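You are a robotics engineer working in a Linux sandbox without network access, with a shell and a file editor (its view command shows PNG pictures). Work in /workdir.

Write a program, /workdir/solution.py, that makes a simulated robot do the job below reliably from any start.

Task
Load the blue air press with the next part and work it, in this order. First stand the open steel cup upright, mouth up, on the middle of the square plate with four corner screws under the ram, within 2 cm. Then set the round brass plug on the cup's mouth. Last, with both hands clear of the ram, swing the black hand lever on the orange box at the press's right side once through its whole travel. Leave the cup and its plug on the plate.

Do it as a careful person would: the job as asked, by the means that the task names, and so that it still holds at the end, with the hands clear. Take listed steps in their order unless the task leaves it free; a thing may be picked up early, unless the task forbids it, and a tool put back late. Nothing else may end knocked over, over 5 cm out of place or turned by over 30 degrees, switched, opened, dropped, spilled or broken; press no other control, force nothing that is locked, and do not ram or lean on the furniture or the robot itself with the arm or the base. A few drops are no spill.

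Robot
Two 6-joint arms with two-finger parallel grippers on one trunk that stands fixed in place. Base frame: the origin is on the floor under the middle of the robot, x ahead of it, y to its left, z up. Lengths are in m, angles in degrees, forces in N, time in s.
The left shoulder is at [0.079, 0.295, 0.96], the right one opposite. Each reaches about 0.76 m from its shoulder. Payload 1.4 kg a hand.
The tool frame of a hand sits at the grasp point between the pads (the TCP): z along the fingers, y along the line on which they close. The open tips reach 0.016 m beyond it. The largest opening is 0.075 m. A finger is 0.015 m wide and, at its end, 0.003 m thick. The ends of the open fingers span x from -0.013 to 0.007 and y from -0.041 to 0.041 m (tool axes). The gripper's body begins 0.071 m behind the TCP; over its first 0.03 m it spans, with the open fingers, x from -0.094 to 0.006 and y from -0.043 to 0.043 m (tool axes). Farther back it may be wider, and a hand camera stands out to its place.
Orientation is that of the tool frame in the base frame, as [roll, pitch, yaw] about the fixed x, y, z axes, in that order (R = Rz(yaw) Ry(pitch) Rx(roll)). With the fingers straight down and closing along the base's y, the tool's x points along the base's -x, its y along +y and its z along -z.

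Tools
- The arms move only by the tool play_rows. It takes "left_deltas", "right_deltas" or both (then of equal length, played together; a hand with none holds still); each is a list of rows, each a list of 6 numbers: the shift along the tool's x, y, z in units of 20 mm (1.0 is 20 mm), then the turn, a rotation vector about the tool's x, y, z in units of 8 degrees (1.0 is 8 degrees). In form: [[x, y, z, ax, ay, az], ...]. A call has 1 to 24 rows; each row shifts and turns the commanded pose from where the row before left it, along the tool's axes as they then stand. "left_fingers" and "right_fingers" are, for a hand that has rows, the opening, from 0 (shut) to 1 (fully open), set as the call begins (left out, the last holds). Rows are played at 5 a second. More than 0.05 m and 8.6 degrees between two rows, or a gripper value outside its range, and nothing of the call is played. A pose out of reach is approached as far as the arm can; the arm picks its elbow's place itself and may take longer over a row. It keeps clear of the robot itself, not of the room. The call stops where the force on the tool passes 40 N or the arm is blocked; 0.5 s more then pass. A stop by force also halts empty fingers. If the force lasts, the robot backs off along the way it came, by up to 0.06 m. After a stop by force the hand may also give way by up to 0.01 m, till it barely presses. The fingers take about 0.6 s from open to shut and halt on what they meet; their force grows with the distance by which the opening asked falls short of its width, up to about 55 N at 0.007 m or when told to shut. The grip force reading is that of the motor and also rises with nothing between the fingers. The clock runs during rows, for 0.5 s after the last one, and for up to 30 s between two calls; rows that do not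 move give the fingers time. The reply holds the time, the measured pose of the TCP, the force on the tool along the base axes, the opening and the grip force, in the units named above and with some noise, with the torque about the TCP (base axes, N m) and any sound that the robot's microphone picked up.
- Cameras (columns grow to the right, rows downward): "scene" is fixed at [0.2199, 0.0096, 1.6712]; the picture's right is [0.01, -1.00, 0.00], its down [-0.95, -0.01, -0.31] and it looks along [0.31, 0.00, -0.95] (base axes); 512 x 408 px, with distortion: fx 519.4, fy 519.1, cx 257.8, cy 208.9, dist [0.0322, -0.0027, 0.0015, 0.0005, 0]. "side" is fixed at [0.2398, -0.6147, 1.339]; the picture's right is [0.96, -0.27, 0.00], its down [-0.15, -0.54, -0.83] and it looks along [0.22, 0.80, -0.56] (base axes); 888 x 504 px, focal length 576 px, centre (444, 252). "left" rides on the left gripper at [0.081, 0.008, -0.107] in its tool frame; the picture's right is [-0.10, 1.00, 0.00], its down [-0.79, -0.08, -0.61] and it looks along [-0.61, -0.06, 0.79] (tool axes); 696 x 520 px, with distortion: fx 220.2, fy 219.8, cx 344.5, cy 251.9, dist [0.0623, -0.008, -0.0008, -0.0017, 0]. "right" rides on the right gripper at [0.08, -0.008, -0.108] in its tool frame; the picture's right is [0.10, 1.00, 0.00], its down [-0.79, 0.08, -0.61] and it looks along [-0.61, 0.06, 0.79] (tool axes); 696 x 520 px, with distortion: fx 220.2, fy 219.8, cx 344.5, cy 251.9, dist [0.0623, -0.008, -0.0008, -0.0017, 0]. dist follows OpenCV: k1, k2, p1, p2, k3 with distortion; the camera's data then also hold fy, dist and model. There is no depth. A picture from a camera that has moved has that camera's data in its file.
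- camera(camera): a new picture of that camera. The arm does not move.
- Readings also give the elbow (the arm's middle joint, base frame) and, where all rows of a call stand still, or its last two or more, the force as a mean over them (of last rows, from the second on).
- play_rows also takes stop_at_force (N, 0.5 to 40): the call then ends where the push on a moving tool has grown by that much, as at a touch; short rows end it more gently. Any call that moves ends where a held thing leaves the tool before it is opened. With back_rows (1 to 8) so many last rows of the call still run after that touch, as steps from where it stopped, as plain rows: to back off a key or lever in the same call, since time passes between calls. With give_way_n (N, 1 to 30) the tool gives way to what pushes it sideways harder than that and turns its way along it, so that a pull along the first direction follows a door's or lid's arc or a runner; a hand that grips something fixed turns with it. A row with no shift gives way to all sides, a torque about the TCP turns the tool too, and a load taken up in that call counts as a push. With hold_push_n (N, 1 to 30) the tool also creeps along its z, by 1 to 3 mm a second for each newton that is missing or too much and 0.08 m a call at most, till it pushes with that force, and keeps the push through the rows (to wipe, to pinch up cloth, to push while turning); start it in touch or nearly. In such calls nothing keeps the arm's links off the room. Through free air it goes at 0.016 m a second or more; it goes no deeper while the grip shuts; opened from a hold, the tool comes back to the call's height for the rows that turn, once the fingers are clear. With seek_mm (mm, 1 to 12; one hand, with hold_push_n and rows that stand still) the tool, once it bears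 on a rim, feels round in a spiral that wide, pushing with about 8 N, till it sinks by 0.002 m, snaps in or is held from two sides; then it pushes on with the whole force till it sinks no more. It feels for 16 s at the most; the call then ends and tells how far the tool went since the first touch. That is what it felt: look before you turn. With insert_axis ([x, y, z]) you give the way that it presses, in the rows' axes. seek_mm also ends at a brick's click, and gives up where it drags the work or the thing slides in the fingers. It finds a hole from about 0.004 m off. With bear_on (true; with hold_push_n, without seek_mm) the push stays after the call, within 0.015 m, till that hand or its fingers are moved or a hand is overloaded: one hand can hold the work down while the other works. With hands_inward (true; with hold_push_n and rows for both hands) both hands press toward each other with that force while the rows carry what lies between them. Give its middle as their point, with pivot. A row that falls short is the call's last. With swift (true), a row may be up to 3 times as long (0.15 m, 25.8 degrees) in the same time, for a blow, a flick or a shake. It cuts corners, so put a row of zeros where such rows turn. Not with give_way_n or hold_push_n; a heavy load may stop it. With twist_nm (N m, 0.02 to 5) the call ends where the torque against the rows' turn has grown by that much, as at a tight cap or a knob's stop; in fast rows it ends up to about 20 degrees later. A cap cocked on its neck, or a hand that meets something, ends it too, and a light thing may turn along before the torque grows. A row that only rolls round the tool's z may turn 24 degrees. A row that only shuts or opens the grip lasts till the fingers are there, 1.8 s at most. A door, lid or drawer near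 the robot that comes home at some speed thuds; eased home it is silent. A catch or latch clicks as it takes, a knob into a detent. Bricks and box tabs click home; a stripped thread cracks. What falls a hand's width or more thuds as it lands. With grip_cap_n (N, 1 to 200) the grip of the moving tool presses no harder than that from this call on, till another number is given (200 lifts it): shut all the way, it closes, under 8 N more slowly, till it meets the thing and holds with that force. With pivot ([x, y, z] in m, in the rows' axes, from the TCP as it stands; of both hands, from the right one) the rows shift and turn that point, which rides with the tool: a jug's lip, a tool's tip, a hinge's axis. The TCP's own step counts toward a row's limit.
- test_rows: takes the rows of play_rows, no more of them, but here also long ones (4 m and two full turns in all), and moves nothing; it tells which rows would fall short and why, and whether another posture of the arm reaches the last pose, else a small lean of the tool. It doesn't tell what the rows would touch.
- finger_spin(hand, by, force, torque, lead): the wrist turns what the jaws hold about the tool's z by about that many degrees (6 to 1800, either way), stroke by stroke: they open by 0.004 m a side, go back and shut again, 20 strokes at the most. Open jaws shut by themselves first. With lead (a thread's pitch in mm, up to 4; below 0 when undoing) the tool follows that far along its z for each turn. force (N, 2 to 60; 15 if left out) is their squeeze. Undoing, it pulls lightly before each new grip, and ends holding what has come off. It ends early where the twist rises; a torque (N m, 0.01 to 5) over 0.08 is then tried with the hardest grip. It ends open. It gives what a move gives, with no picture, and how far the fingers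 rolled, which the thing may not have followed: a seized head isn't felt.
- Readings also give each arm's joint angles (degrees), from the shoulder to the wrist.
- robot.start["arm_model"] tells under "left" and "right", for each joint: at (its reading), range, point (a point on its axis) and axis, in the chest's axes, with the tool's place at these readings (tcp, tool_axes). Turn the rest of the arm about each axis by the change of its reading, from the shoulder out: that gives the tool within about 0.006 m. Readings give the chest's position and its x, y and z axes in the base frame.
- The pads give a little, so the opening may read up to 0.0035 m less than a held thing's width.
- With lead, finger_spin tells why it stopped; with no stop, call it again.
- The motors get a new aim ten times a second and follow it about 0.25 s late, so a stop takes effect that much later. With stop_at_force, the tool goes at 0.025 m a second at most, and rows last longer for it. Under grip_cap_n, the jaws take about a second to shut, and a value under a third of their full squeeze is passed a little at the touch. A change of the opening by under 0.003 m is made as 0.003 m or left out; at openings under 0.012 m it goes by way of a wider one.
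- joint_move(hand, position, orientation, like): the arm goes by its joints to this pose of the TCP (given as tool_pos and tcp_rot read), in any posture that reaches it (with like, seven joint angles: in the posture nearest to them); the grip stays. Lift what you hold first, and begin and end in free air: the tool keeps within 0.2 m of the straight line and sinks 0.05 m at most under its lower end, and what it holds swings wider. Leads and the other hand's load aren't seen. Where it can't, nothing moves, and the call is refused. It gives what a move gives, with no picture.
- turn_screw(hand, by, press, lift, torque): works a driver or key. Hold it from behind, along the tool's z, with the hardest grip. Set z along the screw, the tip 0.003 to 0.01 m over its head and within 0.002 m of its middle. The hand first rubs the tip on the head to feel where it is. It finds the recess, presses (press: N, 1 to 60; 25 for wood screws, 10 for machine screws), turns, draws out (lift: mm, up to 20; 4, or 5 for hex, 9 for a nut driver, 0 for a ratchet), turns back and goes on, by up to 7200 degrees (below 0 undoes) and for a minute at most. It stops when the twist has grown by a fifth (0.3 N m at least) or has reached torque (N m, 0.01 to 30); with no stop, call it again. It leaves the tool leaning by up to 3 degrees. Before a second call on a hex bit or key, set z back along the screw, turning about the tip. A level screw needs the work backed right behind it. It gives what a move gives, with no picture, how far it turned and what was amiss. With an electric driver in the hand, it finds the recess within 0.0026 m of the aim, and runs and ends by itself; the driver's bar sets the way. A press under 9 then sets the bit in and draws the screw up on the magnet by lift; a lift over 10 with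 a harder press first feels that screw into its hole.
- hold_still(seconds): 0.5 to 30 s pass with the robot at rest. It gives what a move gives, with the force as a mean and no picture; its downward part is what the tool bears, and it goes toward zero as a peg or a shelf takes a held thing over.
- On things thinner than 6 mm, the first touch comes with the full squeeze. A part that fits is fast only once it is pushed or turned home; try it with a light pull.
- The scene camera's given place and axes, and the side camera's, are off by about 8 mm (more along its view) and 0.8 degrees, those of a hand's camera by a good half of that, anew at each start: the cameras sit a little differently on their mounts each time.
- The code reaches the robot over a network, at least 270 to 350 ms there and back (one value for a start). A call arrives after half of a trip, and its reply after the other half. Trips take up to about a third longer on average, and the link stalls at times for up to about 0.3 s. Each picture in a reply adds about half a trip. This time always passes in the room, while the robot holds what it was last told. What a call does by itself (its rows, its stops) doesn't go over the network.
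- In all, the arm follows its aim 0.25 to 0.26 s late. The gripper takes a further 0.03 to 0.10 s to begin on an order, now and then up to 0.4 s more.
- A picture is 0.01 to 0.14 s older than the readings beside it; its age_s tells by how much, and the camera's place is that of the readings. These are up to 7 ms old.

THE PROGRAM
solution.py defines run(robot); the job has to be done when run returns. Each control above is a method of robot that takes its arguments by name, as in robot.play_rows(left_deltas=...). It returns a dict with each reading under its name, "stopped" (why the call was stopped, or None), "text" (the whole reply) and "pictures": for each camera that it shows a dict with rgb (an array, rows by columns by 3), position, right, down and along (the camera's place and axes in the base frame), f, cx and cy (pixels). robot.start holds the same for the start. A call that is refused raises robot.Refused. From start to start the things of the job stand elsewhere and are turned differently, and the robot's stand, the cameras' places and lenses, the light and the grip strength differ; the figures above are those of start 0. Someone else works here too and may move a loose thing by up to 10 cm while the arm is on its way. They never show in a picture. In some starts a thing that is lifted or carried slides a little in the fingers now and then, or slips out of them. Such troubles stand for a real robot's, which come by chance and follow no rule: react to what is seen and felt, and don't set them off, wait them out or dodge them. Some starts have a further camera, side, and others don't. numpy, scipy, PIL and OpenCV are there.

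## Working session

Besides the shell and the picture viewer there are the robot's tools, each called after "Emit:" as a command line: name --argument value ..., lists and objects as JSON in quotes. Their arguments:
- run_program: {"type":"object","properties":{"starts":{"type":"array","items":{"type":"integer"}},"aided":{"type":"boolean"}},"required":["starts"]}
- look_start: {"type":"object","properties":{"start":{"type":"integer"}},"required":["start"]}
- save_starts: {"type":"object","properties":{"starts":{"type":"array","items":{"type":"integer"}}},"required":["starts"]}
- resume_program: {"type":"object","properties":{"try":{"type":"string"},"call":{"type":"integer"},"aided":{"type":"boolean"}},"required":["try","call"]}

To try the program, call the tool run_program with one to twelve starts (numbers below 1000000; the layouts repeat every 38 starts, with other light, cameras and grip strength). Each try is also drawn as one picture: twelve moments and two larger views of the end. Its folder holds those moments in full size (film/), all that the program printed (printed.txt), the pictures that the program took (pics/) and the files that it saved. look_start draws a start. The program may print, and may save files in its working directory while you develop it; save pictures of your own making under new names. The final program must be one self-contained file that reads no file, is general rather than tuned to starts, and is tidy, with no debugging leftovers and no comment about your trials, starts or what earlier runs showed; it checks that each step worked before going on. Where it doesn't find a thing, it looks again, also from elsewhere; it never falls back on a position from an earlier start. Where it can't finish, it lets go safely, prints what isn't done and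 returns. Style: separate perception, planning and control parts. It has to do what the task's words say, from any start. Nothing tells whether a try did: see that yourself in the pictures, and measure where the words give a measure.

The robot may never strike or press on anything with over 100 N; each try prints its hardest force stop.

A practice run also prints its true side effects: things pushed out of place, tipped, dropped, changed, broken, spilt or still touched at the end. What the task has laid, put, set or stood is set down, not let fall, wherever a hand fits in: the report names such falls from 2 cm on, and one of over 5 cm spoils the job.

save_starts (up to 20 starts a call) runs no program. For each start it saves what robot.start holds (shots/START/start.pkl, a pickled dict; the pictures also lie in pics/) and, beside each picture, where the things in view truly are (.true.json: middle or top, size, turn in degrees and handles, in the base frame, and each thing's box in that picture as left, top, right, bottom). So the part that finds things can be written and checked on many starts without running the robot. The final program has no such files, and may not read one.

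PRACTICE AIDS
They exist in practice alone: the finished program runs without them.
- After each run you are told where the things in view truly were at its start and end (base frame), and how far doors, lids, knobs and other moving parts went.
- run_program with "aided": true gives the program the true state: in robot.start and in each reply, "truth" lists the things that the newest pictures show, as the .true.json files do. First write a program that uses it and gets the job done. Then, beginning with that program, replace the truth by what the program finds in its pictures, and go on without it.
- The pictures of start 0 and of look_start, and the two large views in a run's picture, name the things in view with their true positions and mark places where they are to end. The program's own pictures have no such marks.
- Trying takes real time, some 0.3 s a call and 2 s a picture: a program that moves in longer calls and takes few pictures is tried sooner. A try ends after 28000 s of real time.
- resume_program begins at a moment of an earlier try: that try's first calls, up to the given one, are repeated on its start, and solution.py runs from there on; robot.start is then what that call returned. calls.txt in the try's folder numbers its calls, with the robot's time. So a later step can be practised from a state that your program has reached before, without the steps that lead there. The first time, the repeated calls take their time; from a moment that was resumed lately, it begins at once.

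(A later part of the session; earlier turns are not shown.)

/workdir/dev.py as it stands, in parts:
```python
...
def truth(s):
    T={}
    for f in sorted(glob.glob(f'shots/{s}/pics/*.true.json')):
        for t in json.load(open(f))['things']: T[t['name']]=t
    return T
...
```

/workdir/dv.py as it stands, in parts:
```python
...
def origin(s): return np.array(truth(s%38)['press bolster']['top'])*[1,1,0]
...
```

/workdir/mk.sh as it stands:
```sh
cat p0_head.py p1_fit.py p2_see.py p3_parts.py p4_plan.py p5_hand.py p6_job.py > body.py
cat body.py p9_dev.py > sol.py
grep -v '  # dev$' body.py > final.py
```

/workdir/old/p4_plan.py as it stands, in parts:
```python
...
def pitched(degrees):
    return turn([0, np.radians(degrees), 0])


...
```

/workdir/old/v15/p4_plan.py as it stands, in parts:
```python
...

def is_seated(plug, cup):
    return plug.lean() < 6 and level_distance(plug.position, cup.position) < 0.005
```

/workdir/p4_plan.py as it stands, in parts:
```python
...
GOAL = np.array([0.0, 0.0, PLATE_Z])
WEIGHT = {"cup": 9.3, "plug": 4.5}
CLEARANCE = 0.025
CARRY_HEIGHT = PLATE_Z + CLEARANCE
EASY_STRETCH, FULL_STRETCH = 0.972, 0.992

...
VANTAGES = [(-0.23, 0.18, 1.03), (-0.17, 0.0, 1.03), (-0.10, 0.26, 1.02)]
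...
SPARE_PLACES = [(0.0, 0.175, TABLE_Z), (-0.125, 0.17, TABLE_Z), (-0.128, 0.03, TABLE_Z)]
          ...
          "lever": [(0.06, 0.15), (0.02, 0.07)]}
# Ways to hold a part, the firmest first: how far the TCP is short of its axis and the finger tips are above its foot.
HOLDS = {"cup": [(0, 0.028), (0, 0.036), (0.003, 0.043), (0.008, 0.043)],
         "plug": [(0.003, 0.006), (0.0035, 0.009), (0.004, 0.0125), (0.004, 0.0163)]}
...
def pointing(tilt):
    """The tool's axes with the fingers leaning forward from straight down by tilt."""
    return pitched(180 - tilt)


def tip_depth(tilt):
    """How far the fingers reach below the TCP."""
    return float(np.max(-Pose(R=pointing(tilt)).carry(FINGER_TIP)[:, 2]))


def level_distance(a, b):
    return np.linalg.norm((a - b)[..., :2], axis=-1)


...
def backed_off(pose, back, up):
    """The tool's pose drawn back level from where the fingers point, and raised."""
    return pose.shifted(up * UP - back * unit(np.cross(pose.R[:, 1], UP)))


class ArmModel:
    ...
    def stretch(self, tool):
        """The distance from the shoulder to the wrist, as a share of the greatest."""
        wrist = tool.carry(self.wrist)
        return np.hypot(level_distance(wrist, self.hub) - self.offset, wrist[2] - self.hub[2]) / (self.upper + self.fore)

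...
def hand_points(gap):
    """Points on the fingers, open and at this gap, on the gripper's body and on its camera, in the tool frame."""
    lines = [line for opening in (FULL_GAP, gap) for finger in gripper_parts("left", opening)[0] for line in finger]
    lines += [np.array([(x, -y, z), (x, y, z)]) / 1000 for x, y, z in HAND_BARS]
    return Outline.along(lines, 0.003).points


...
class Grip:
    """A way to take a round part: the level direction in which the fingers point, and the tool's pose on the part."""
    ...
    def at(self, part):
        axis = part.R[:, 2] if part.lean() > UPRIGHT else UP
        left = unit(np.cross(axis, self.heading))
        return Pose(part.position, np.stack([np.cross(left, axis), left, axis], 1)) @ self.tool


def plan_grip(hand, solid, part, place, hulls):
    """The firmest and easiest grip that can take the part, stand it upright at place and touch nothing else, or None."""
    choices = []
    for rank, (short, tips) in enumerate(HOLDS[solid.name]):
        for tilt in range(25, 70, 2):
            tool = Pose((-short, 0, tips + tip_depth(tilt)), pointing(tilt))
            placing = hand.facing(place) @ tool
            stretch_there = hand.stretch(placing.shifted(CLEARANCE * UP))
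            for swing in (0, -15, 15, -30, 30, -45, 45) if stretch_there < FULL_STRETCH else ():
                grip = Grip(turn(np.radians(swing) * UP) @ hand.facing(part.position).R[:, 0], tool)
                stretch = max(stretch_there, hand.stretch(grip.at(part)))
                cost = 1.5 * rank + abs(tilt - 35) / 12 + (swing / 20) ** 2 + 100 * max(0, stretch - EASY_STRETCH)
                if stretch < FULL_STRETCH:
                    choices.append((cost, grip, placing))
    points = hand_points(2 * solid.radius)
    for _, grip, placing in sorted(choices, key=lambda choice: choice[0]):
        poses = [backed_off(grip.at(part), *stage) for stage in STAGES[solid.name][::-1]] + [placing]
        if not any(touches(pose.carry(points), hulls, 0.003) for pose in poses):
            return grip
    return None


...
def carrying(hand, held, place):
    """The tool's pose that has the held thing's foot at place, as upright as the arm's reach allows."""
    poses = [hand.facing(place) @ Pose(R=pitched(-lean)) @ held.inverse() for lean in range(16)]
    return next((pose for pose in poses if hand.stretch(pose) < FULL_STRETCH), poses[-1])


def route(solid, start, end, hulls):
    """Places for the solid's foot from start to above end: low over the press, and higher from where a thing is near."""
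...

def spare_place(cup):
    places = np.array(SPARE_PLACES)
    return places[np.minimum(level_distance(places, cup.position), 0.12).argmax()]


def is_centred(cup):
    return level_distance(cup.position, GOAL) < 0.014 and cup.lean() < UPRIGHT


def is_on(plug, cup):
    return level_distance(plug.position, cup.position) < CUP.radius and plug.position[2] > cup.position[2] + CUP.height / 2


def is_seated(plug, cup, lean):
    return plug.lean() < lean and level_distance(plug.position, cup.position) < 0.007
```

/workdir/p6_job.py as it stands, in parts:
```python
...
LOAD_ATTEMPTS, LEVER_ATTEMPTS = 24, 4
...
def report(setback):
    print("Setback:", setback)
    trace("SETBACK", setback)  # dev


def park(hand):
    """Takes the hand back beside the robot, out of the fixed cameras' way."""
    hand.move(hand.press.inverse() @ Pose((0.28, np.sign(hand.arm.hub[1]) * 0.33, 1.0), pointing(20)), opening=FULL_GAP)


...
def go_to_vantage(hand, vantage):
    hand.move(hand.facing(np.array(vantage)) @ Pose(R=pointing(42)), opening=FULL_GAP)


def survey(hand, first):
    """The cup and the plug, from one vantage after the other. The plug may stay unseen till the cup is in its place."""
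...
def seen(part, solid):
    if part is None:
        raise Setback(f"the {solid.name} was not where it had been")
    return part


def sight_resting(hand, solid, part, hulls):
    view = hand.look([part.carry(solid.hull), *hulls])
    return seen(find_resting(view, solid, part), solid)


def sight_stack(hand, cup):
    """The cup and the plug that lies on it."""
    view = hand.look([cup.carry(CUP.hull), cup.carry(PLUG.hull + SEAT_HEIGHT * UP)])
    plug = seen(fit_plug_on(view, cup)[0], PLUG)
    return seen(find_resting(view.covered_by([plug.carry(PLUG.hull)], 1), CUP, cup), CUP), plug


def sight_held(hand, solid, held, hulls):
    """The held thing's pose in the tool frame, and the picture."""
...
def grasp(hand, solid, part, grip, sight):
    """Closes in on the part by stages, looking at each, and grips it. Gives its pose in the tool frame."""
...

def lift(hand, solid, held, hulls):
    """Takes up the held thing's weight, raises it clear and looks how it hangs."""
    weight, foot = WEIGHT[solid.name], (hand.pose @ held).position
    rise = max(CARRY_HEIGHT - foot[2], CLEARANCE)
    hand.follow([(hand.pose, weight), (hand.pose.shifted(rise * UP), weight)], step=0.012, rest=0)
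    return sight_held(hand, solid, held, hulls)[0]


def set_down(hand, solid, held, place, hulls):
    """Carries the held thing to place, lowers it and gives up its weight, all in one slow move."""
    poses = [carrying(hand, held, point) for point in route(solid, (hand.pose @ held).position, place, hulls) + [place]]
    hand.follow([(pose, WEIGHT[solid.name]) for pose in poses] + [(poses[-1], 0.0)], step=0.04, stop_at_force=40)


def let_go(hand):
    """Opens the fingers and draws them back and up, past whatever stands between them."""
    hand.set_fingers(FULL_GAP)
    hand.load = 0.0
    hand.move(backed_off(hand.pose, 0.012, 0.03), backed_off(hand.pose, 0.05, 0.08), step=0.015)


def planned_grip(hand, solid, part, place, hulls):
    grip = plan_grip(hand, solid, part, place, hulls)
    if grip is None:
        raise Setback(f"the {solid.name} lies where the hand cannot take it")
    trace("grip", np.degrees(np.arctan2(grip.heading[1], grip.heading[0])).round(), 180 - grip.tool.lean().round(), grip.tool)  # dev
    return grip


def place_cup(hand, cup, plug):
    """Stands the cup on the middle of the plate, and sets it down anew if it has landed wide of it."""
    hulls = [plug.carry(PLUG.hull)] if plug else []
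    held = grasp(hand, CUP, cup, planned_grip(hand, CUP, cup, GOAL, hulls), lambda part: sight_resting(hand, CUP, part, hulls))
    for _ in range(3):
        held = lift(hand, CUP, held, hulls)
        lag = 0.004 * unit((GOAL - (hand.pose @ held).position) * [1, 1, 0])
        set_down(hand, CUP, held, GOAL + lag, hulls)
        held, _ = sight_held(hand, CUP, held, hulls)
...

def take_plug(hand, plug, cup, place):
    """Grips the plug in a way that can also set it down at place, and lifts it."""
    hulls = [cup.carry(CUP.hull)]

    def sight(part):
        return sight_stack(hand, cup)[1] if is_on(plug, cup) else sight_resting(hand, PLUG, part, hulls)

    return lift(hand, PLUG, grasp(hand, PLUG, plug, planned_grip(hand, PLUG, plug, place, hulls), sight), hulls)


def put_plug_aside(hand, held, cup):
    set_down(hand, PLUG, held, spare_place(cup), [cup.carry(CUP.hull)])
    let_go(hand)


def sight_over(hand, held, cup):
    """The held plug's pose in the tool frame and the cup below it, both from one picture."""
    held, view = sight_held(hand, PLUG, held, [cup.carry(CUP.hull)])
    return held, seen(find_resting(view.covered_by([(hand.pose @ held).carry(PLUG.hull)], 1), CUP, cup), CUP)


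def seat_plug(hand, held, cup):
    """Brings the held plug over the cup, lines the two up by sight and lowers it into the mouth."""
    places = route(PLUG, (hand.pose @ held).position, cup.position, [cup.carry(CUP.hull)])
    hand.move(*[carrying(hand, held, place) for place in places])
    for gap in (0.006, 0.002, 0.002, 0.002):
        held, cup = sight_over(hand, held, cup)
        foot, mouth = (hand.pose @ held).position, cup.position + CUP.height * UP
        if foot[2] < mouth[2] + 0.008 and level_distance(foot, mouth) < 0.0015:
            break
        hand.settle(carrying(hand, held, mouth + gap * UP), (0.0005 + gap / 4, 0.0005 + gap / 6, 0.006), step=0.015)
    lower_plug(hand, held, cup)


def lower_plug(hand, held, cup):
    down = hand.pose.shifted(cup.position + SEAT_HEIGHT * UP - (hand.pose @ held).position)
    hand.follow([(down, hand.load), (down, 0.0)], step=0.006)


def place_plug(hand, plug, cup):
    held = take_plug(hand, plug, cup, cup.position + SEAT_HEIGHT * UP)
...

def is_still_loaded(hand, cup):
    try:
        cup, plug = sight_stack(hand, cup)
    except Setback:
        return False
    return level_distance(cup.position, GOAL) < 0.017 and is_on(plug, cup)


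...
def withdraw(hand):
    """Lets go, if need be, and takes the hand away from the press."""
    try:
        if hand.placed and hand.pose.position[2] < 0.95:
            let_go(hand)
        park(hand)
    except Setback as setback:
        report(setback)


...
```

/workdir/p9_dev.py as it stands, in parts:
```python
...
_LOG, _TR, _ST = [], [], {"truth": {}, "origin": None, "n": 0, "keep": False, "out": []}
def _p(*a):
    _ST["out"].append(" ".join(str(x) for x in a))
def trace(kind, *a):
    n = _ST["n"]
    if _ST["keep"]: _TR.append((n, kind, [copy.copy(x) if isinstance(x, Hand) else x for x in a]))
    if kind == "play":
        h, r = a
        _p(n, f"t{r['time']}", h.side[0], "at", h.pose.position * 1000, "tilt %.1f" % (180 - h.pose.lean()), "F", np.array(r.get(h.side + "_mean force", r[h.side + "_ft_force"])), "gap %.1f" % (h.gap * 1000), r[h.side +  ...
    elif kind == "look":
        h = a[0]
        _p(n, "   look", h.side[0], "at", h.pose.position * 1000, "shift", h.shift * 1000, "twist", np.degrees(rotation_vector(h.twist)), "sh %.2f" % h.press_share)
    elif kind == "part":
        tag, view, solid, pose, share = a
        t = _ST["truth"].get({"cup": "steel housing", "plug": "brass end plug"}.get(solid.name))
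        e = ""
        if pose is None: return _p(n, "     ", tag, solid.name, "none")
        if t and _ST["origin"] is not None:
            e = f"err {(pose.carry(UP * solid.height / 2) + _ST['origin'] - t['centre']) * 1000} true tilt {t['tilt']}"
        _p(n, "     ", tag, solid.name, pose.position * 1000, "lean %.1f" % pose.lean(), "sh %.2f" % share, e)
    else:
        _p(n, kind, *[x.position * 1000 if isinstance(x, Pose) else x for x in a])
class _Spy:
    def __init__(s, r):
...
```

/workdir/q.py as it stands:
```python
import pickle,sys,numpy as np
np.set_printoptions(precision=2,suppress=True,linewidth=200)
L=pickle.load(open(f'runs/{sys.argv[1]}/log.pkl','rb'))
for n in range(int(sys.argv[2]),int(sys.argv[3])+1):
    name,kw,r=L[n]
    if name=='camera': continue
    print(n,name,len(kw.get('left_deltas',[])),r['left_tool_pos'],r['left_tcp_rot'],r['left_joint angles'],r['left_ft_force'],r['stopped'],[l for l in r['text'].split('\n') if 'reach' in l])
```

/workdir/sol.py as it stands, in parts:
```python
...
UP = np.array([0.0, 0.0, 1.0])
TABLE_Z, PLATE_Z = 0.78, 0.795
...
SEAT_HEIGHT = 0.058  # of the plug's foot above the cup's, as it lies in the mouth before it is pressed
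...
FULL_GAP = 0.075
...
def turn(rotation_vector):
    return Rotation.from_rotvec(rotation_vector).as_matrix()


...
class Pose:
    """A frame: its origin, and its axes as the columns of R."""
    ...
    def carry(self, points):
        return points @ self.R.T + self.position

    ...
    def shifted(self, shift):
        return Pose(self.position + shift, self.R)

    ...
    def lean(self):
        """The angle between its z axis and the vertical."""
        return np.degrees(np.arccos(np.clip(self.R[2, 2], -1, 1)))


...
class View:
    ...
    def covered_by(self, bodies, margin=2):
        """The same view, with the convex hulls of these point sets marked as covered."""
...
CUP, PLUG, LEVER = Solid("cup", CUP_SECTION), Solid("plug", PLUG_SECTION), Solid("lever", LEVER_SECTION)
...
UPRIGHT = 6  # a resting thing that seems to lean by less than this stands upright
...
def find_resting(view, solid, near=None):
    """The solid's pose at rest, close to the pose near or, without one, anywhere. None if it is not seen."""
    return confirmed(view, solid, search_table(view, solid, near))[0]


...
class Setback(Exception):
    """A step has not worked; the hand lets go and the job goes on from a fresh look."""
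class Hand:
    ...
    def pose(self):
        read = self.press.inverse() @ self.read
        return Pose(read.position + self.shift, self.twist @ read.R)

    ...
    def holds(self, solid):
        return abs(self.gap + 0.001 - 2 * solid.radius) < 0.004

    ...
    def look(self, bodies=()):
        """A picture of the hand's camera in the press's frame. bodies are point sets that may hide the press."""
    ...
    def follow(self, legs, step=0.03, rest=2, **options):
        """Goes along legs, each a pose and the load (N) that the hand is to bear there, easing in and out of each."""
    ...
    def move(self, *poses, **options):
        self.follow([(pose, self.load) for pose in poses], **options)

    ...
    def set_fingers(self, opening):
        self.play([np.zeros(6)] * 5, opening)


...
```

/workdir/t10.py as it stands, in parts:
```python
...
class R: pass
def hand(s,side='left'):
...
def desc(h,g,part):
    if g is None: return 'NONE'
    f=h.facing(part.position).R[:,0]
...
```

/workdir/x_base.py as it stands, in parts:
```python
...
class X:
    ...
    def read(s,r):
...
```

```bash
cd /workdir; grep -E "^(6[3-9]|7[0-9]|8[0-9]|11[3-9]|12[0-3]) " runs/017_start15/trace.txt | grep -v hue | cut -c1-140; python3 q.py 017_start15 65 76
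```

```text
63 t151.7 l at [-229.4  177.6 1035.1] tilt 42.7 F [ 3.3 -1.8  1.8] gap 74.9 0.0 
64    look l at [-226.   177.7 1040.6] shift [-20.4   5.1   7.4] twist [ 1.8 -2.3 -2.6] sh 0.78
64        cup [ -1.6  -4.  794.6] lean 0.2 sh 0.70 err [ 2.3 -2.   1.5] true tilt 0
64        plug [ -0.7  -6.9 853.9] lean 12.7 sh 0.54 err [-0.1 -1.  -0.4] true tilt 11
65 t158.8 l at [-44.5  21.1 933.6] tilt 42.0 F [-8.6  4.6 -1.4] gap 74.9 0.1 
66    look l at [-44.2  19.4 929.3] shift [-20.7   3.5   3.6] twist [ 1.4 -2.1 -2.2] sh 0.70
66        plug [  1.7  -7.2 852. ] lean 11.7 sh 0.70 err [ 2.1 -1.7 -2.3] true tilt 11
66        cup [ -3.7  -2.6 794.7] lean 0.3 sh 0.73 err [ 0.2 -0.5  1.6] true tilt 0
66 grip -41.0 53.0 [-3.   0.  19.9]
67 t162.7 l at [-28.5  13.5 940.3] tilt 62.8 F [ 8.1 -3.6  0.1] gap 74.9 0.0 
68 t164.2 l at [-26.4  17.7 944.7] tilt 62.7 F [-2.1  0.5 -3.4] gap 74.9 0.1 
69 t165.6 l at [-25.4  17.  957. ] tilt 65.0 F [ 6.5 -3.  -0.1] gap 74.9 0.1 
70    look l at [-28.6  15.8 957.2] shift [-24.9   2.5   4.2] twist [ 1.5 -3.  -1.6] sh 0.77
70        plug [  0.6  -6.7 853.7] lean 10.0 sh 0.49 err [ 1.4 -1.2 -0.5] true tilt 11
70        cup [ -5.   -1.4 795.3] lean 0.1 sh 0.74 err [-0.9  0.6  2.2] true tilt 0
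71 t168.8 l at [-12.    5.9 917.8] tilt 64.0 F [-9.8  3.8 -0.3] gap 74.9 0.0 
72 t170.2 l at [ -9.8   4.8 908.8] tilt 63.6 F [-7.5  3.3  0.5] gap 74.9 0.1 
73    look l at [ -8.8   5.3 909.4] shift [-24.4   3.5   4.9] twist [ 1.7 -2.9 -1.2] sh 0.67
73        plug [ -6.6  -0.6 852.9] lean 19.4 sh 0.51 err [-2.   0.9 -1.7] true tilt 11
73        cup [ -5.5  -1.2 796.2] lean 0.2 sh 0.78 err [-1.5  0.7  3.1] true tilt 0
74 t173.3 l at [ -8.3   1.4 884.4] tilt 49.7 F [ 1.1  0.6 -0.3] gap 74.9 0.0 
74 SETBACK the left arm could not reach its aim
75 t175.1 l at [ -7.7   1.3 884.1] tilt 49.9 F [ 3.7 -1.3 -0.4] gap 74.9 0.0 
76 t178.5 l at [-42.   30.  962.7] tilt 50.5 F [ 8.7 -4.1  1.5] gap 74.9 0.0 
77 t182.5 l at [-230.3  179.8 1033.2] tilt 42.5 F [ 2.6 -1.1  0.8] gap 74.9 0.0 
78    look l at [-225.3  180.8 1035.6] shift [-20.    4.4   7.8] twist [ 1.9 -2.3 -2.6] sh 0.80
78        cup [ -1.4  -4.1 794.5] lean 0.2 sh 0.69 err [ 2.5 -2.1  1.4] true tilt 0
78        plug [ -0.2  -5.4 854. ] lean 12.2 sh 0.53 err [-0.2 -0.2 -0.2] true tilt 11
79 t189.5 l at [-42.   19.8 933.4] tilt 42.5 F [-8.7  4.9 -1.6] gap 74.9 0.0 
80    look l at [-42.5  18.4 928.9] shift [-20.8   3.3   3.6] twist [ 1.4 -2.1 -2.3] sh 0.70
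80        plug [  1.4  -7.  852.2] lean 11.9 sh 0.68 err [ 1.8 -1.5 -2. ] true tilt 11
80        cup [ -3.8  -2.7 794.8] lean 0.3 sh 0.70 err [ 0.1 -0.6  1.7] true tilt 0
80 grip -41.0 53.0 [-3.   0.  19.9]
81 t193.5 l at [-29.8  14.6 941.7] tilt 62.6 F [ 4.7 -2.4 -0. ] gap 74.9 0.0 
82 t194.9 l at [-25.5  18.  949.9] tilt 65.0 F [ 5.6 -2.5 -0.1] gap 74.9 0.1 
83    look l at [-28.5  17.5 950.3] shift [-24.3   3.    4.1] twist [ 1.6 -2.9 -1.6] sh 0.73
83        plug [  1.4  -6.8 853.9] lean 10.2 sh 0.45 err [ 2.1 -1.3 -0.3] true tilt 11
83        cup [ -4.6  -0.9 795.5] lean 0.1 sh 0.75 err [-0.6  1.   2.4] true tilt 0
84 t198.1 l at [ -9.3   4.4 921.7] tilt 64.7 F [-12.4   4.6  -0.9] gap 74.9 0.0 
85 t199.6 l at [ -9.3   4.  912.7] tilt 64.2 F [-1.6  1.   1.4] gap 74.9 0.0 
86 t201.0 l at [ -8.3   3.  908.8] tilt 64.3 F [-2.1  1.4  1.6] gap 74.9 0.1 
87    look l at [ -7.2   4.2 909.3] shift [-24.2   4.4   4.9] twist [ 1.7 -2.9 -1.1] sh 0.69
87        plug [ -7.   -0.1 852.9] lean 17.6 sh 0.54 err [-2.6  1.6 -1.6] true tilt 11
87        cup [ -5.5  -1.3 796.2] lean 0.2 sh 0.79 err [-1.5  0.6  3.1] true tilt 0
88 t204.1 l at [-10.5   1.9 874.7] tilt 48.6 F [ 1.7 -0.8  0.4] gap 74.9 0.0 
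88 SETBACK the left arm could not reach its aim
89 t205.9 l at [-11.1   2.3 869.6] tilt 48.2 F [ 5.6 -2.  -1.4] gap 74.9 0.1 
113    look l at [-28.5  16.9 955.8] shift [-25.4   3.1   4.3] twist [ 1.5 -3.  -1.5] sh 0.74
113        plug [  0.3  -6.  854.1] lean 10.0 sh 0.47 err [ 1.1 -0.6 -0.1] true tilt 11
113        cup [ -5.1  -0.8 795.7] lean 0.1 sh 0.75 err [-1.1  1.2  2.6] true tilt 0
114 t262.9 l at [-10.1   5.9 918.7] tilt 63.6 F [-9.8  3.4 -0.2] gap 74.9 0.0 
115 t264.3 l at [ -9.5   3.8 910.5] tilt 63.4 F [-5.8  2.3  0.7] gap 74.9 0.1 
116 t265.7 l at [ -7.6   2.9 913.2] tilt 64.1 F [0.3 0.1 1.5] gap 74.9 0.1 
117 t267.2 l at [-10.5   4.3 904. ] tilt 63.8 F [ 3.1 -1.2  0.6] gap 74.9 0.1 
118    look l at [ -8.6   7.1 904.6] shift [-24.1   6.1   5.1] twist [ 1.7 -2.7 -1.7] sh 0.68
118        plug [ -2.3  -2.7 855.5] lean 10.5 sh 0.58 err [-1.6  2.8  1.4] true tilt 11
118        cup [ -5.7   0.8 796.6] lean 0.1 sh 0.82 err [-1.6  2.8  3.5] true tilt 0
119 t270.2 l at [ -5.8   2.6 881.4] tilt 64.1 F [-1.1  1.1  1.9] gap 74.9 0.1 
120 t271.6 l at [ -7.5   2.  876.9] tilt 64.0 F [ 2.5 -0.6  1.4] gap 74.9 0.1 
121 t273.1 l at [ -7.8   2.  874.4] tilt 63.8 F [-3.   1.5  1.6] gap 74.9 0.0 
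122    look l at [ -3.2 -10.  865.9] shift [-20.5  -5.6  -3.2] twist [ 1.3 -0.4 -1.4] sh 0.58
122        plug [ -7.2  -0.5 854.1] lean 9.6 sh 0.29 err [-3.6  2.5 -0. ] true tilt 11
122 SETBACK the plug was not where it had been
123 t275.9 l at [ -4.3  -9.9 865.8] tilt 62.4 F [-2.   1.2  1.4] gap 74.9 0.0 
65 play_rows 17 [0.6177, 0.0244, 0.9262] [-176.4, 40.6, 158.2] [25.8, 61.3, 0.0, 31.0, 47.0, 89.1, 3.1] [-6.4, 3.2, -2.3] None []
67 play_rows 9 [0.6339, 0.0182, 0.9367] [-174.0, 62.0, 145.1] [22.1, 45.7, 0.0, 70.8, 2.9, 72.8, -6.2] [6.4, -3.7, 0.3] None []
68 play_rows 3 [0.6361, 0.0223, 0.9411] [-173.9, 61.9, 145.2] [21.6, 45.6, 0.0, 69.7, 4.2, 72.4, -6.4] [-0.3, -0.3, -2.4] None []
69 play_rows 3 [0.637, 0.0216, 0.9534] [-173.7, 64.1, 145.6] [21.6, 44.1, 0.0, 71.2, 1.8, 72.2, -5.9] [4.1, -1.8, 0.2] None []
71 play_rows 5 [0.6544, 0.0112, 0.9136] [-171.5, 62.5, 147.2] [21.7, 52.7, 0.0, 63.9, 2.2, 71.7, -5.3] [-5.6, 2.8, 0.5] None []
72 play_rows 3 [0.6566, 0.01, 0.9046] [-171.3, 62.0, 147.4] [21.8, 54.1, 0.0, 62.9, 2.2, 71.7, -5.3] [-6.5, 1.6, 1.0] None []
74 play_rows 9 [0.6576, 0.0057, 0.8795] [-173.3, 48.4, 144.6] [22.8, 75.1, 0.0, 18.4, 39.9, 74.0, -8.7] [1.1, 0.6, -0.3] None ['left hand out of reach, approached as far as the arm can: row 4 (row 4: the arm is stretched; short by 0.006 m and 5.0 degrees)']
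75 play_rows 5 [0.6582, 0.0056, 0.8792] [-173.4, 48.6, 144.5] [22.8, 75.2, 0.0, 18.4, 39.6, 74.0, -8.7] [3.9, -0.9, -0.6] None []
76 play_rows 13 [0.6244, 0.0348, 0.9578] [-174.3, 49.3, 144.0] [21.5, 51.7, 0.0, 46.2, 34.7, 73.4, -9.8] [7.7, -3.0, 1.1] None []
```

```bash
cd /workdir; mkdir -p old/v17; cp p?_*.py old/v17/; python3 - <<'EOF'
import re
def sub(f,a,b):
    s=open(f).read(); assert s.count(a)==1,(f,a,s.count(a)); open(f,'w').write(s.replace(a,b))
sub('p4_plan.py','EASY_STRETCH, FULL_STRETCH = 0.972, 0.992','EASY_STRETCH, FULL_STRETCH = 0.95, 0.98')
sub('p4_plan.py','''                stretch = max(stretch_there, hand.stretch(grip.at(part)))
''','''                stretch = max(stretch_there, hand.stretch(grip.at(part)), hand.stretch(grip.at(part).shifted(CLEARANCE * UP)))
''')
sub('p4_plan.py','''def spare_place(cup):
    places = np.array(SPARE_PLACES)
    return places[np.minimum(level_distance(places, cup.position), 0.12).argmax()]
''','''def inspecting(hand, cup):
    """The tool's pose for a close look at the plug on this cup."""
    above = hand.facing(cup.position + 0.13 * UP) @ Pose(R=pointing(42))
    poses = [backed_off(above, back, 0) for back in np.arange(0.045, 0.15, 0.01)]
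    return next((pose for pose in poses if hand.stretch(pose) < EASY_STRETCH), poses[-1])


def spare_place(cups):
    """The first of the spare places that is well away from these poses of the cup."""
    places = np.array(SPARE_PLACES)
    return places[np.minimum(np.min([level_distance(places, cup.position) for cup in cups], 0), 0.12).argmax()]
''')
sub('p4_plan.py','''def is_seated(plug, cup, lean):
    return plug.lean() < lean and level_distance(plug.position, cup.position) < 0.007
''','''def is_seated(plug, cup):
    """Whether the plug's stub is in the mouth. There it may rock till its head meets the rim; the ram levels it."""
    return plug.lean() < 14 and level_distance(plug.carry(PLUG.height / 2 * UP), cup.position) < 0.004
''')
s=open('p6_job.py').read()
a=s.index('def lift(');b=s.index('def planned_grip')
s=s[:a]+'''def lift(hand, solid, held, hulls):
    """Takes up the held thing's weight and raises it till it is seen to hang clear. Gives how it hangs."""
    weight, floor = WEIGHT[solid.name], max(PLATE_Z, (hand.pose @ held).position[2])
    for _ in range(3):
        rise = floor + CLEARANCE - (hand.pose @ held).position[2]
        hand.follow([(hand.pose, weight), (hand.pose.shifted(rise * UP), weight)], step=0.012, rest=0)
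        held, _ = sight_held(hand, solid, held, hulls)
        if (hand.pose @ held).position[2] > floor + 0.005:
            return held
    raise Setback(f"the {solid.name} did not come up")


def set_down(hand, solid, held, place, hulls):
    """Carries the held thing to place, lowers it and gives up its weight, all in one slow move."""
    poses = [carrying(hand, held, point) for point in route(solid, (hand.pose @ held).position, place, hulls) + [place]]
    hand.follow([(pose, WEIGHT[solid.name]) for pose in poses] + [(poses[-1], 0.0)], step=0.04, stop_at_force=40)


def let_go(hand):
    """Lets a part that still hangs sink to rest, opens the fingers and draws them back and up."""
    if hand.load and (hand.holds(CUP) or hand.holds(PLUG)):
        hand.follow([(hand.pose, 0.0)], step=0.006)
    hand.set_fingers(FULL_GAP)
    hand.load = 0.0
    hand.move(backed_off(hand.pose, 0.012, 0.03), backed_off(hand.pose, 0.05, 0.08), step=0.015)


def break_off(hand):
    """Frees the hand after a setback, if it is down among the things."""
    for _ in range(2):
        try:
            return let_go(hand) if hand.placed and (hand.pose.position[2] < 0.95 or hand.load) else None
        except Setback as setback:
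            report(setback)


'''+s[b:]
a=s.index('def take_plug(');b=s.index('def is_still_loaded')
s=s[:a]+'''def take_plug(hand, plug, cup, place):
    """Grips the plug in a way that can also set it down at place, and lifts it."""
    hulls = [cup.carry(CUP.hull)]

    def sight(part):
        if not is_on(plug, cup):
            return sight_resting(hand, PLUG, part, hulls)
        view = hand.look([part.carry(PLUG.hull), *hulls]).covered_by([part.carry(PLUG.hull)])
        return plug.shifted(seen(find_resting(view, CUP, cup), CUP).position - cup.position)

    return lift(hand, PLUG, grasp(hand, PLUG, plug, planned_grip(hand, PLUG, plug, place, hulls), sight), hulls)


def put_plug_aside(hand, held, cups):
    """Sets the held plug down away from these poses of the cup."""
    set_down(hand, PLUG, held, spare_place(cups), [cup.carry(CUP.hull) for cup in cups])
    let_go(hand)


def sight_over(hand, held, cup):
    """The held plug's pose in the tool frame and the cup below it, both from one picture."""
    held, view = sight_held(hand, PLUG, held, [cup.carry(CUP.hull)])
    return held, seen(find_resting(view.covered_by([(hand.pose @ held).carry(PLUG.hull)], 1), CUP, cup), CUP)


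def line_up(hand, held, cup):
    """Brings the held plug down to just over the cup's mouth, and again till the two are seen in line.

    Each try comes in the same way, so that the joints' friction is the same and drops out of the correction."""
    for _ in range(6):
        over = cup.position + (CUP.height + 0.003) * UP
        facing = hand.facing(over)
        way = [carrying(hand, held, facing.carry(np.array(step))) for step in WAY_IN]
        hand.follow([(pose, WEIGHT["plug"]) for pose in way], step=0.015)
        held, cup = sight_over(hand, held, cup)
        foot = (hand.pose @ held).position
        trace("lined", (foot - cup.position) @ facing.R * 1000)  # dev
        if level_distance(foot, cup.position) < 0.0013 and foot[2] < over[2] + 0.005:
            break
    return held, cup


def seat_plug(hand, held, cup):
    """Carries the held plug to the cup and lowers it into the mouth, anew if it has strayed on the way down."""
    places = route(PLUG, (hand.pose @ held).position, cup.position, [cup.carry(CUP.hull)])
    hand.move(*[carrying(hand, held, place) for place in places])
    held, cup = sight_over(hand, held, cup)
    for _ in range(3):
        held, cup = line_up(hand, held, cup)
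        trace("rel", "before")  # dev
        down = hand.pose.shifted((cup.position[2] + SEAT_HEIGHT - (hand.pose @ held).position[2]) * UP)
        hand.follow([(down, hand.load), (down, 0.0)], step=0.006)
        trace("landed", ((hand.pose @ held).position - cup.position) @ hand.facing(cup.position).R * 1000)  # dev
        trace("rel", "down")  # dev
        if level_distance((hand.pose @ held).position, cup.position) < 0.0028:
            break
        held = lift(hand, PLUG, held, [cup.carry(CUP.hull)])
    else:
        raise Setback("the plug would not go into the cup's mouth")


def place_plug(hand, plug, cup):
    held = take_plug(hand, plug, cup, cup.position + SEAT_HEIGHT * UP)
    try:
        seat_plug(hand, held, cup)
    except Setback:
        if hand.holds(PLUG):
            held, view = sight_held(hand, PLUG, held, [])
            found = find_resting(view.covered_by([(hand.pose @ held).carry(PLUG.hull)]), CUP)
            put_plug_aside(hand, held, [cup, found or cup])
        raise
    let_go(hand)
    trace("rel", "RELEASED")  # dev


def load_press(hand):
    """Looks at how things stand and does the step that is due, till the plug lies in the centred cup. Gives the cup."""
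    setbacks = 0
    for _ in range(LOAD_ATTEMPTS):
        try:
            cup, plug = survey(hand, setbacks // 2)
            if not is_centred(cup):
                if plug and (is_on(plug, cup) or level_distance(plug.position, GOAL) < 0.085):
                    put_plug_aside(hand, take_plug(hand, plug, cup, spare_place([cup])), [cup])
                else:
                    place_cup(hand, cup, plug)
            else:
                if is_on(plug, cup):
                    hand.move(inspecting(hand, cup))
                    cup, plug = sight_stack(hand, cup)
                    trace("seen", (plug.carry(PLUG.height / 2 * UP) - cup.position) * 1000, round(plug.lean(), 1))  # dev
                    if is_seated(plug, cup):
                        hand.move(backed_off(hand.pose, 0.05, 0.03))
                        go_to_vantage(hand, VANTAGES[0])
                        return cup
                place_plug(hand, plug, cup)
            setbacks = 0
        except Setback as setback:
            report(setback)
            setbacks += 1
            break_off(hand)
    raise Setback("the press could not be loaded")


'''+s[b:]
s=s.replace('''    try:
        if hand.placed and hand.pose.position[2] < 0.95:
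            let_go(hand)
        park(hand)
''','''    break_off(hand)
    try:
        park(hand)
''')
open('p6_job.py','w').write(s)
sub('p4_plan.py','''# Ways to hold a part''','''# The way by which the plug comes in over the cup: outward, to the left and up from its end.
WAY_IN = [(-0.010, 0.010, 0.022), (0, 0, 0.015), (0, 0, 0)]
# Ways to hold a part''')
sub('p9_dev.py','''    else:
        _p(n, kind,''','''    elif kind == "rel":
        t = _ST["truth"]; p, c = t.get("brass end plug"), t.get("steel housing")
        if p and c: _p(n, "RES", a[0], (np.array(p["centre"]) - c["centre"]) * 1000, "tilt", p["tilt"], "cup", (np.array(c["centre"]) - _ST["origin"])[:2] * 1000)
    else:
        _p(n, kind,''')
EOF
sh mk.sh; python3 t10.py; python3 - <<'EOF'
from t10 import *
for s in (0,1,4,15,17,29,28):
  for sh in (0,-0.025):
    T=truth(s);O=origin(s);h=hand(s);h.shift=np.array([sh,0,0])
    cup=Pose(np.array(T['steel housing']['centre'])-O-0.03*UP);plug=Pose(np.array(T['brass end plug']['centre'])-O-0.011*UP)
    g=plan_grip(h,CUP,cup,GOAL,[plug.carry(PLUG.hull)]);c=Pose(GOAL)
    g2=plan_grip(h,PLUG,plug,GOAL+SEAT_HEIGHT*UP,[c.carry(CUP.hull)])
    sg=h.stretch(h.facing(GOAL)@g.tool);sp=h.stretch(h.facing(GOAL+SEAT_HEIGHT*UP)@g2.tool) if g2 else 0
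    print(s,sh,O[:2]*1000,desc(h,g,cup),'%.3f'%sg,desc(h,g2,plug),'%.3f'%sp,inspecting(h,c).position*1000,sep=' | ')
EOF
```

```text
0 | [610.  55.] | 0.1s | sw0 t37 tips28.0 st0.634 | sw0 t39 tips6.0 st0.846 | cocked sw0 t45 tips12.5 st0.923 | far sw0 t55 tips28.0 st0.942 | lean sw-15 t37 tips6.0 st0.885 | adj sw-30 t39 tips6.0 st0.896
1 | [660. 105.] | 0.1s | sw0 t43 tips28.0 st0.616 | sw0 t45 tips6.0 st0.891 | cocked sw0 t49 tips12.5 st0.935 | far sw0 t63 tips43.0 st0.940 | lean sw0 t45 tips9.0 st0.907 | adj sw-30 t45 tips6.0 st0.926
2 | [560.   5.] | 0.1s | sw0 t35 tips28.0 st0.595 | sw0 t35 tips6.0 st0.798 | cocked sw-15 t41 tips9.0 st0.931 | far sw0 t51 tips28.0 st0.933 | lean sw-15 t33 tips6.0 st0.825 | adj sw-15 t37 tips6.0 st0.828
4 | [660.  55.] | 0.1s | sw0 t49 tips28.0 st0.600 | sw0 t49 tips6.0 st0.874 | cocked sw0 t55 tips12.5 st0.928 | far sw0 t63 tips43.0 st0.968 | lean sw15 t49 tips9.0 st0.880 | adj sw-30 t49 tips6.0 st0.928
7 | [560.  55.] | 0.2s | sw0 t35 tips28.0 st0.548 | sw0 t35 tips16.3 st0.761 | cocked sw-15 t35 tips9.0 st0.928 | far sw0 t43 tips28.0 st0.941 | lean sw-15 t35 tips6.0 st0.804 | adj sw-30 t35 tips6.0 st0.831
8 | [610. 105.] | 0.2s | sw0 t35 tips28.0 st0.592 | sw0 t35 tips16.3 st0.839 | cocked sw0 t39 tips12.5 st0.930 | far sw0 t49 tips28.0 st0.943 | lean sw0 t35 tips9.0 st0.887 | adj sw-30 t35 tips6.0 st0.897
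15 | [660.   5.] | 0.1s | sw0 t53 tips28.0 st0.612 | sw0 t51 tips9.0 st0.871 | cocked sw0 t61 tips12.5 st0.929 | far NONE | lean sw30 t55 tips9.0 st0.879 | adj sw-30 t55 tips6.0 st0.926
16 | [660. 105.] | 0.1s | sw0 t45 tips28.0 st0.657 | sw0 t45 tips6.0 st0.892 | cocked sw0 t49 tips12.5 st0.936 | far sw0 t63 tips43.0 st0.940 | lean sw0 t45 tips9.0 st0.908 | adj sw-30 t45 tips6.0 st0.927
18 | [560. 105.] | 0.2s | sw0 t35 tips28.0 st0.509 | sw0 t35 tips16.3 st0.744 | cocked sw0 t35 tips12.5 st0.880 | far sw0 t39 tips28.0 st0.931 | lean sw0 t35 tips9.0 st0.791 | adj sw-30 t35 tips6.0 st0.805
19 | [560.  55.] | 0.2s | sw0 t35 tips28.0 st0.496 | sw0 t35 tips6.0 st0.787 | cocked sw-15 t35 tips9.0 st0.928 | far sw0 t45 tips28.0 st0.927 | lean sw-15 t35 tips6.0 st0.804 | adj sw-30 t35 tips6.0 st0.831
25 | [660.  55.] | 0.1s | sw0 t49 tips28.0 st0.688 | sw0 t49 tips6.0 st0.867 | cocked sw0 t55 tips12.5 st0.928 | far sw0 t63 tips43.0 st0.968 | lean sw15 t49 tips9.0 st0.880 | adj sw-30 t49 tips6.0 st0.926
29 | [660. 105.] | 0.2s | sw0 t43 tips28.0 st0.654 | sw0 t45 tips16.3 st0.872 | cocked sw0 t49 tips12.5 st0.935 | far sw0 t63 tips43.0 st0.939 | lean sw0 t45 tips9.0 st0.907 | adj sw-30 t45 tips6.0 st0.927
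34 | [560. 105.] | 0.2s | sw0 t35 tips28.0 st0.625 | sw0 t35 tips6.0 st0.776 | cocked sw0 t35 tips12.5 st0.880 | far sw0 t39 tips28.0 st0.931 | lean sw0 t35 tips9.0 st0.791 | adj sw-30 t35 tips6.0 st0.804
0 | 0 | [610.  55.] | sw0 t37 tips28.0 st0.634 | 0.934 | sw0 t39 tips6.0 st0.846 | 0.929 | [-41.1  18.3 925. ]
0 | -0.025 | [610.  55.] | sw0 t43 tips28.0 st0.630 | 0.931 | sw0 t45 tips6.0 st0.849 | 0.924 | [-41.1  18.3 925. ]
1 | 0 | [660. 105.] | sw0 t43 tips28.0 st0.616 | 0.942 | sw0 t45 tips6.0 st0.891 | 0.935 | [-42.8  13.9 925. ]
1 | -0.025 | [660. 105.] | sw0 t49 tips28.0 st0.618 | 0.943 | sw0 t49 tips6.0 st0.911 | 0.950 | [-52.3  17.  925. ]
4 | 0 | [660.  55.] | sw0 t49 tips28.0 st0.600 | 0.930 | sw0 t49 tips6.0 st0.874 | 0.937 | [-41.7  17.  925. ]
4 | -0.025 | [660.  55.] | sw0 t55 tips28.0 st0.606 | 0.934 | sw0 t51 tips9.0 st0.908 | 0.967 | [-60.2  24.6 925. ]
15 | 0 | [660.   5.] | sw0 t53 tips28.0 st0.612 | 0.942 | sw0 t51 tips9.0 st0.871 | 0.961 | [-58.3  28.7 925. ]
15 | -0.025 | [660.   5.] | sw0 t61 tips28.0 st0.610 | 0.936 | NONE | 0.000 | [-76.3  37.5 925. ]
17 | 0 | [610.   5.] | sw0 t43 tips28.0 st0.645 | 0.929 | sw0 t43 tips6.0 st0.833 | 0.938 | [-39.7  21.3 925. ]
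17 | -0.025 | [610.   5.] | sw0 t47 tips28.0 st0.661 | 0.941 | sw0 t49 tips6.0 st0.838 | 0.934 | [-39.7  21.3 925. ]
29 | 0 | [660. 105.] | sw0 t43 tips28.0 st0.654 | 0.941 | sw0 t45 tips16.3 st0.872 | 0.938 | [-42.8  13.9 925. ]
29 | -0.025 | [660. 105.] | sw0 t49 tips28.0 st0.655 | 0.943 | sw0 t51 tips16.3 st0.878 | 0.937 | [-52.3  17.  925. ]
28 | 0 | [610.  55.] | sw0 t37 tips28.0 st0.619 | 0.935 | sw0 t39 tips16.3 st0.832 | 0.933 | [-41.1  18.3 925. ]
28 | -0.025 | [610.  55.] | sw0 t43 tips28.0 st0.617 | 0.931 | sw0 t45 tips16.3 st0.834 | 0.928 | [-41.1  18.3 925. ]
```

```bash
cd /workdir; python3 - <<'EOF'
s=open('p4_plan.py').read()
a=s.index('def plan_grip(');b=s.index('    points = hand_points(2')
s=s[:a]+'''def plan_grip(hand, solid, part, place, hulls):
    """The firmest and easiest grip that can take the part, stand it upright at place and touch nothing else, or None."""
    choices = []
    for rank, (short, tips) in enumerate(HOLDS[solid.name]):
        for tilt in range(25, 70, 2):
            tool = Pose((-short, 0, tips + tip_depth(tilt)), pointing(tilt))
            placing = hand.facing(place) @ tool
            stretch_there = hand.stretch(placing.shifted(CLEARANCE * UP))
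            reached = hand.stretch(hand.facing(place) @ Pose(R=pitched(-UPRIGHT)) @ tool) < FULL_STRETCH
            for swing in (0, -15, 15, -30, 30, -45, 45) if reached else ():
                grip = Grip(turn(np.radians(swing) * UP) @ hand.facing(part.position).R[:, 0], tool)
                stretch = hand.stretch(grip.at(part).shifted(CLEARANCE * UP))
                strain = max(0, stretch - EASY_STRETCH, stretch_there - EASY_STRETCH)
                if stretch < FULL_STRETCH:
                    choices.append((1.5 * rank + abs(tilt - 35) / 12 + (swing / 20) ** 2 + 100 * strain, grip, placing))
'''+s[b:]
open('p4_plan.py','w').write(s)
EOF
sh mk.sh; python3 - <<'EOF'
from t10 import *
for s in (4,15):
  for sh in (0,-0.015,-0.025,-0.035):
    T=truth(s);O=origin(s);h=hand(s);h.shift=np.array([sh,0,0])
    cup=Pose(np.array(T['steel housing']['centre'])-O-0.03*UP);plug=Pose(np.array(T['brass end plug']['centre'])-O-0.011*UP)
    g=plan_grip(h,CUP,cup,GOAL,[plug.carry(PLUG.hull)]);c=Pose(GOAL)
    g2=plan_grip(h,PLUG,plug,GOAL+SEAT_HEIGHT*UP,[c.carry(CUP.hull)])
    sg=h.stretch(h.facing(GOAL)@g.tool);sp=h.stretch(h.facing(GOAL+SEAT_HEIGHT*UP)@g2.tool) if g2 else 0
    print(s,sh,O[:2]*1000,desc(h,g,cup),'%.3f'%sg,desc(h,g2,plug),'%.3f'%sp,inspecting(h,c).position*1000,sep=' | ')
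EOF
grep -h -m1 "look l" runs/01[67]*/trace.txt | cut -c1-120;  grep -h " press " runs/01[67]*/trace.txt
```

```text
4 | 0 | [660.  55.] | sw0 t49 tips28.0 st0.600 | 0.930 | sw0 t49 tips6.0 st0.874 | 0.937 | [-41.7  17.  925. ]
4 | -0.015 | [660.  55.] | sw0 t51 tips28.0 st0.614 | 0.943 | sw0 t49 tips6.0 st0.903 | 0.964 | [-50.9  20.8 925. ]
4 | -0.025 | [660.  55.] | sw0 t55 tips28.0 st0.606 | 0.934 | sw0 t49 tips6.0 st0.922 | 0.981 | [-60.2  24.6 925. ]
4 | -0.035 | [660.  55.] | sw0 t57 tips28.0 st0.613 | 0.939 | sw0 t49 tips6.0 st0.941 | 0.999 | [-69.4  28.4 925. ]
15 | 0 | [660.   5.] | sw0 t53 tips28.0 st0.612 | 0.942 | sw0 t49 tips6.0 st0.885 | 0.975 | [-58.3  28.7 925. ]
15 | -0.015 | [660.   5.] | sw0 t57 tips28.0 st0.615 | 0.942 | sw0 t49 tips6.0 st0.914 | 1.001 | [-67.3  33.1 925. ]
15 | -0.025 | [660.   5.] | sw0 t61 tips28.0 st0.610 | 0.936 | sw0 t49 tips6.0 st0.933 | 1.018 | [-76.3  37.5 925. ]
15 | -0.035 | [660.   5.] | sw0 t63 tips28.0 st0.619 | 0.942 | sw0 t51 tips9.0 st0.938 | 1.021 | [-85.2  41.9 925. ]
5    look l at [-225.8  170.2 1037.8] shift [  8.1 -10.7  11.5] twist [ 0.3 -2.9 -0.1] sh 0.75
5    look l at [-251.9  191.6 1034.3] shift [-18.5   8.5   8.6] twist [ 1.8 -2.  -2.5] sh 0.77
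5    look l at [-262.8  183.2 1027. ] shift [-32.5   2.4  -3.4] twist [1.2 2.3 1.4] sh 0.75
5    look l at [-232.5  201.1 1036.7] shift [-1.9 20.   6.3] twist [ 6.3 -2.1 -3.5] sh 0.71
5    look l at [-233.8  185.  1034.2] shift [0.2 6.2 7.7] twist [-1.5 -1.3 -0.9] sh 0.81
5    look l at [-235.2  171.6 1034.2] shift [-6.  -7.9  5.2] twist [ 3.4 -0.7 -3.7] sh 0.73
5    look l at [-221.3  188.5 1018. ] shift [13.3  4.9 -8.7] twist [0.9 4.3 1.3] sh 0.73
5    look l at [-251.6  189.  1033.1] shift [-18.4   7.1   8.1] twist [ 1.8 -2.  -2.3] sh 0.77
5    look l at [-235.9  170.9 1034. ] shift [-6.2 -8.8  5.1] twist [ 3.3 -0.7 -3.6] sh 0.74
3 press [669.2  86.7   0. ] 0.8122746456459058
3 press [640.9   8.6   0. ] 0.6906834374374856
3 press [532.    4.8   0. ] 0.8109901580122791
3 press [557.7  20.2   0. ] 0.7602127335219535
3 press [615.8  60.2   0. ] 0.8066219655567617
3 press [555.9  44.2   0. ] 0.7223044428914115
3 press [623.5  52.    0. ] 0.8736464494113922
3 press [641.5   8.    0. ] 0.692899088521436
3 press [555.9  44.    0. ] 0.7219999371296547
```

```bash
cd /workdir; sed -i 's/+ 100 \* strain/+ 200 * strain/' p4_plan.py; sh mk.sh; python3 - <<'EOF'
from t10 import *
for s in (0,4,15):
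  for sh in (0,-0.008,-0.015):
    T=truth(s);O=origin(s);h=hand(s);h.shift=np.array([sh,0,0])
    cup=Pose(np.array(T['steel housing']['centre'])-O-0.03*UP);plug=Pose(np.array(T['brass end plug']['centre'])-O-0.011*UP)
    g=plan_grip(h,CUP,cup,GOAL,[plug.carry(PLUG.hull)]);c=Pose(GOAL)
    g2=plan_grip(h,PLUG,plug,GOAL+SEAT_HEIGHT*UP,[c.carry(CUP.hull)])
    sg=h.stretch(h.facing(GOAL)@g.tool);sp=h.stretch(h.facing(GOAL+SEAT_HEIGHT*UP)@g2.tool) if g2 else 0
    print(s,sh,O[:2]*1000,desc(h,g,cup),'%.3f'%sg,desc(h,g2,plug),'%.3f'%sp,inspecting(h,c).position*1000,sep=' | ')
EOF
cp sol.py solution.py
```

```text
0 | 0 | [610.  55.] | sw0 t37 tips28.0 st0.634 | 0.934 | sw0 t39 tips6.0 st0.846 | 0.929 | [-41.1  18.3 925. ]
0 | -0.008 | [610.  55.] | sw0 t39 tips28.0 st0.632 | 0.932 | sw0 t41 tips6.0 st0.846 | 0.927 | [-41.1  18.3 925. ]
0 | -0.015 | [610.  55.] | sw0 t41 tips28.0 st0.628 | 0.929 | sw0 t43 tips6.0 st0.844 | 0.923 | [-41.1  18.3 925. ]
4 | 0 | [660.  55.] | sw0 t49 tips28.0 st0.600 | 0.930 | sw0 t49 tips6.0 st0.874 | 0.937 | [-41.7  17.  925. ]
4 | -0.008 | [660.  55.] | sw0 t51 tips28.0 st0.601 | 0.931 | sw0 t51 tips9.0 st0.875 | 0.937 | [-50.9  20.8 925. ]
4 | -0.015 | [660.  55.] | sw0 t51 tips28.0 st0.614 | 0.943 | sw0 t51 tips9.0 st0.889 | 0.949 | [-50.9  20.8 925. ]
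15 | 0 | [660.   5.] | sw0 t53 tips28.0 st0.612 | 0.942 | sw0 t51 tips9.0 st0.871 | 0.961 | [-58.3  28.7 925. ]
15 | -0.008 | [660.   5.] | sw0 t55 tips28.0 st0.614 | 0.942 | sw-45 t69 tips6.0 st0.958 | 0.863 | [-67.3  33.1 925. ]
15 | -0.015 | [660.   5.] | sw0 t57 tips28.0 st0.615 | 0.942 | sw-45 t69 tips6.0 st0.971 | 0.875 | [-67.3  33.1 925. ]
```

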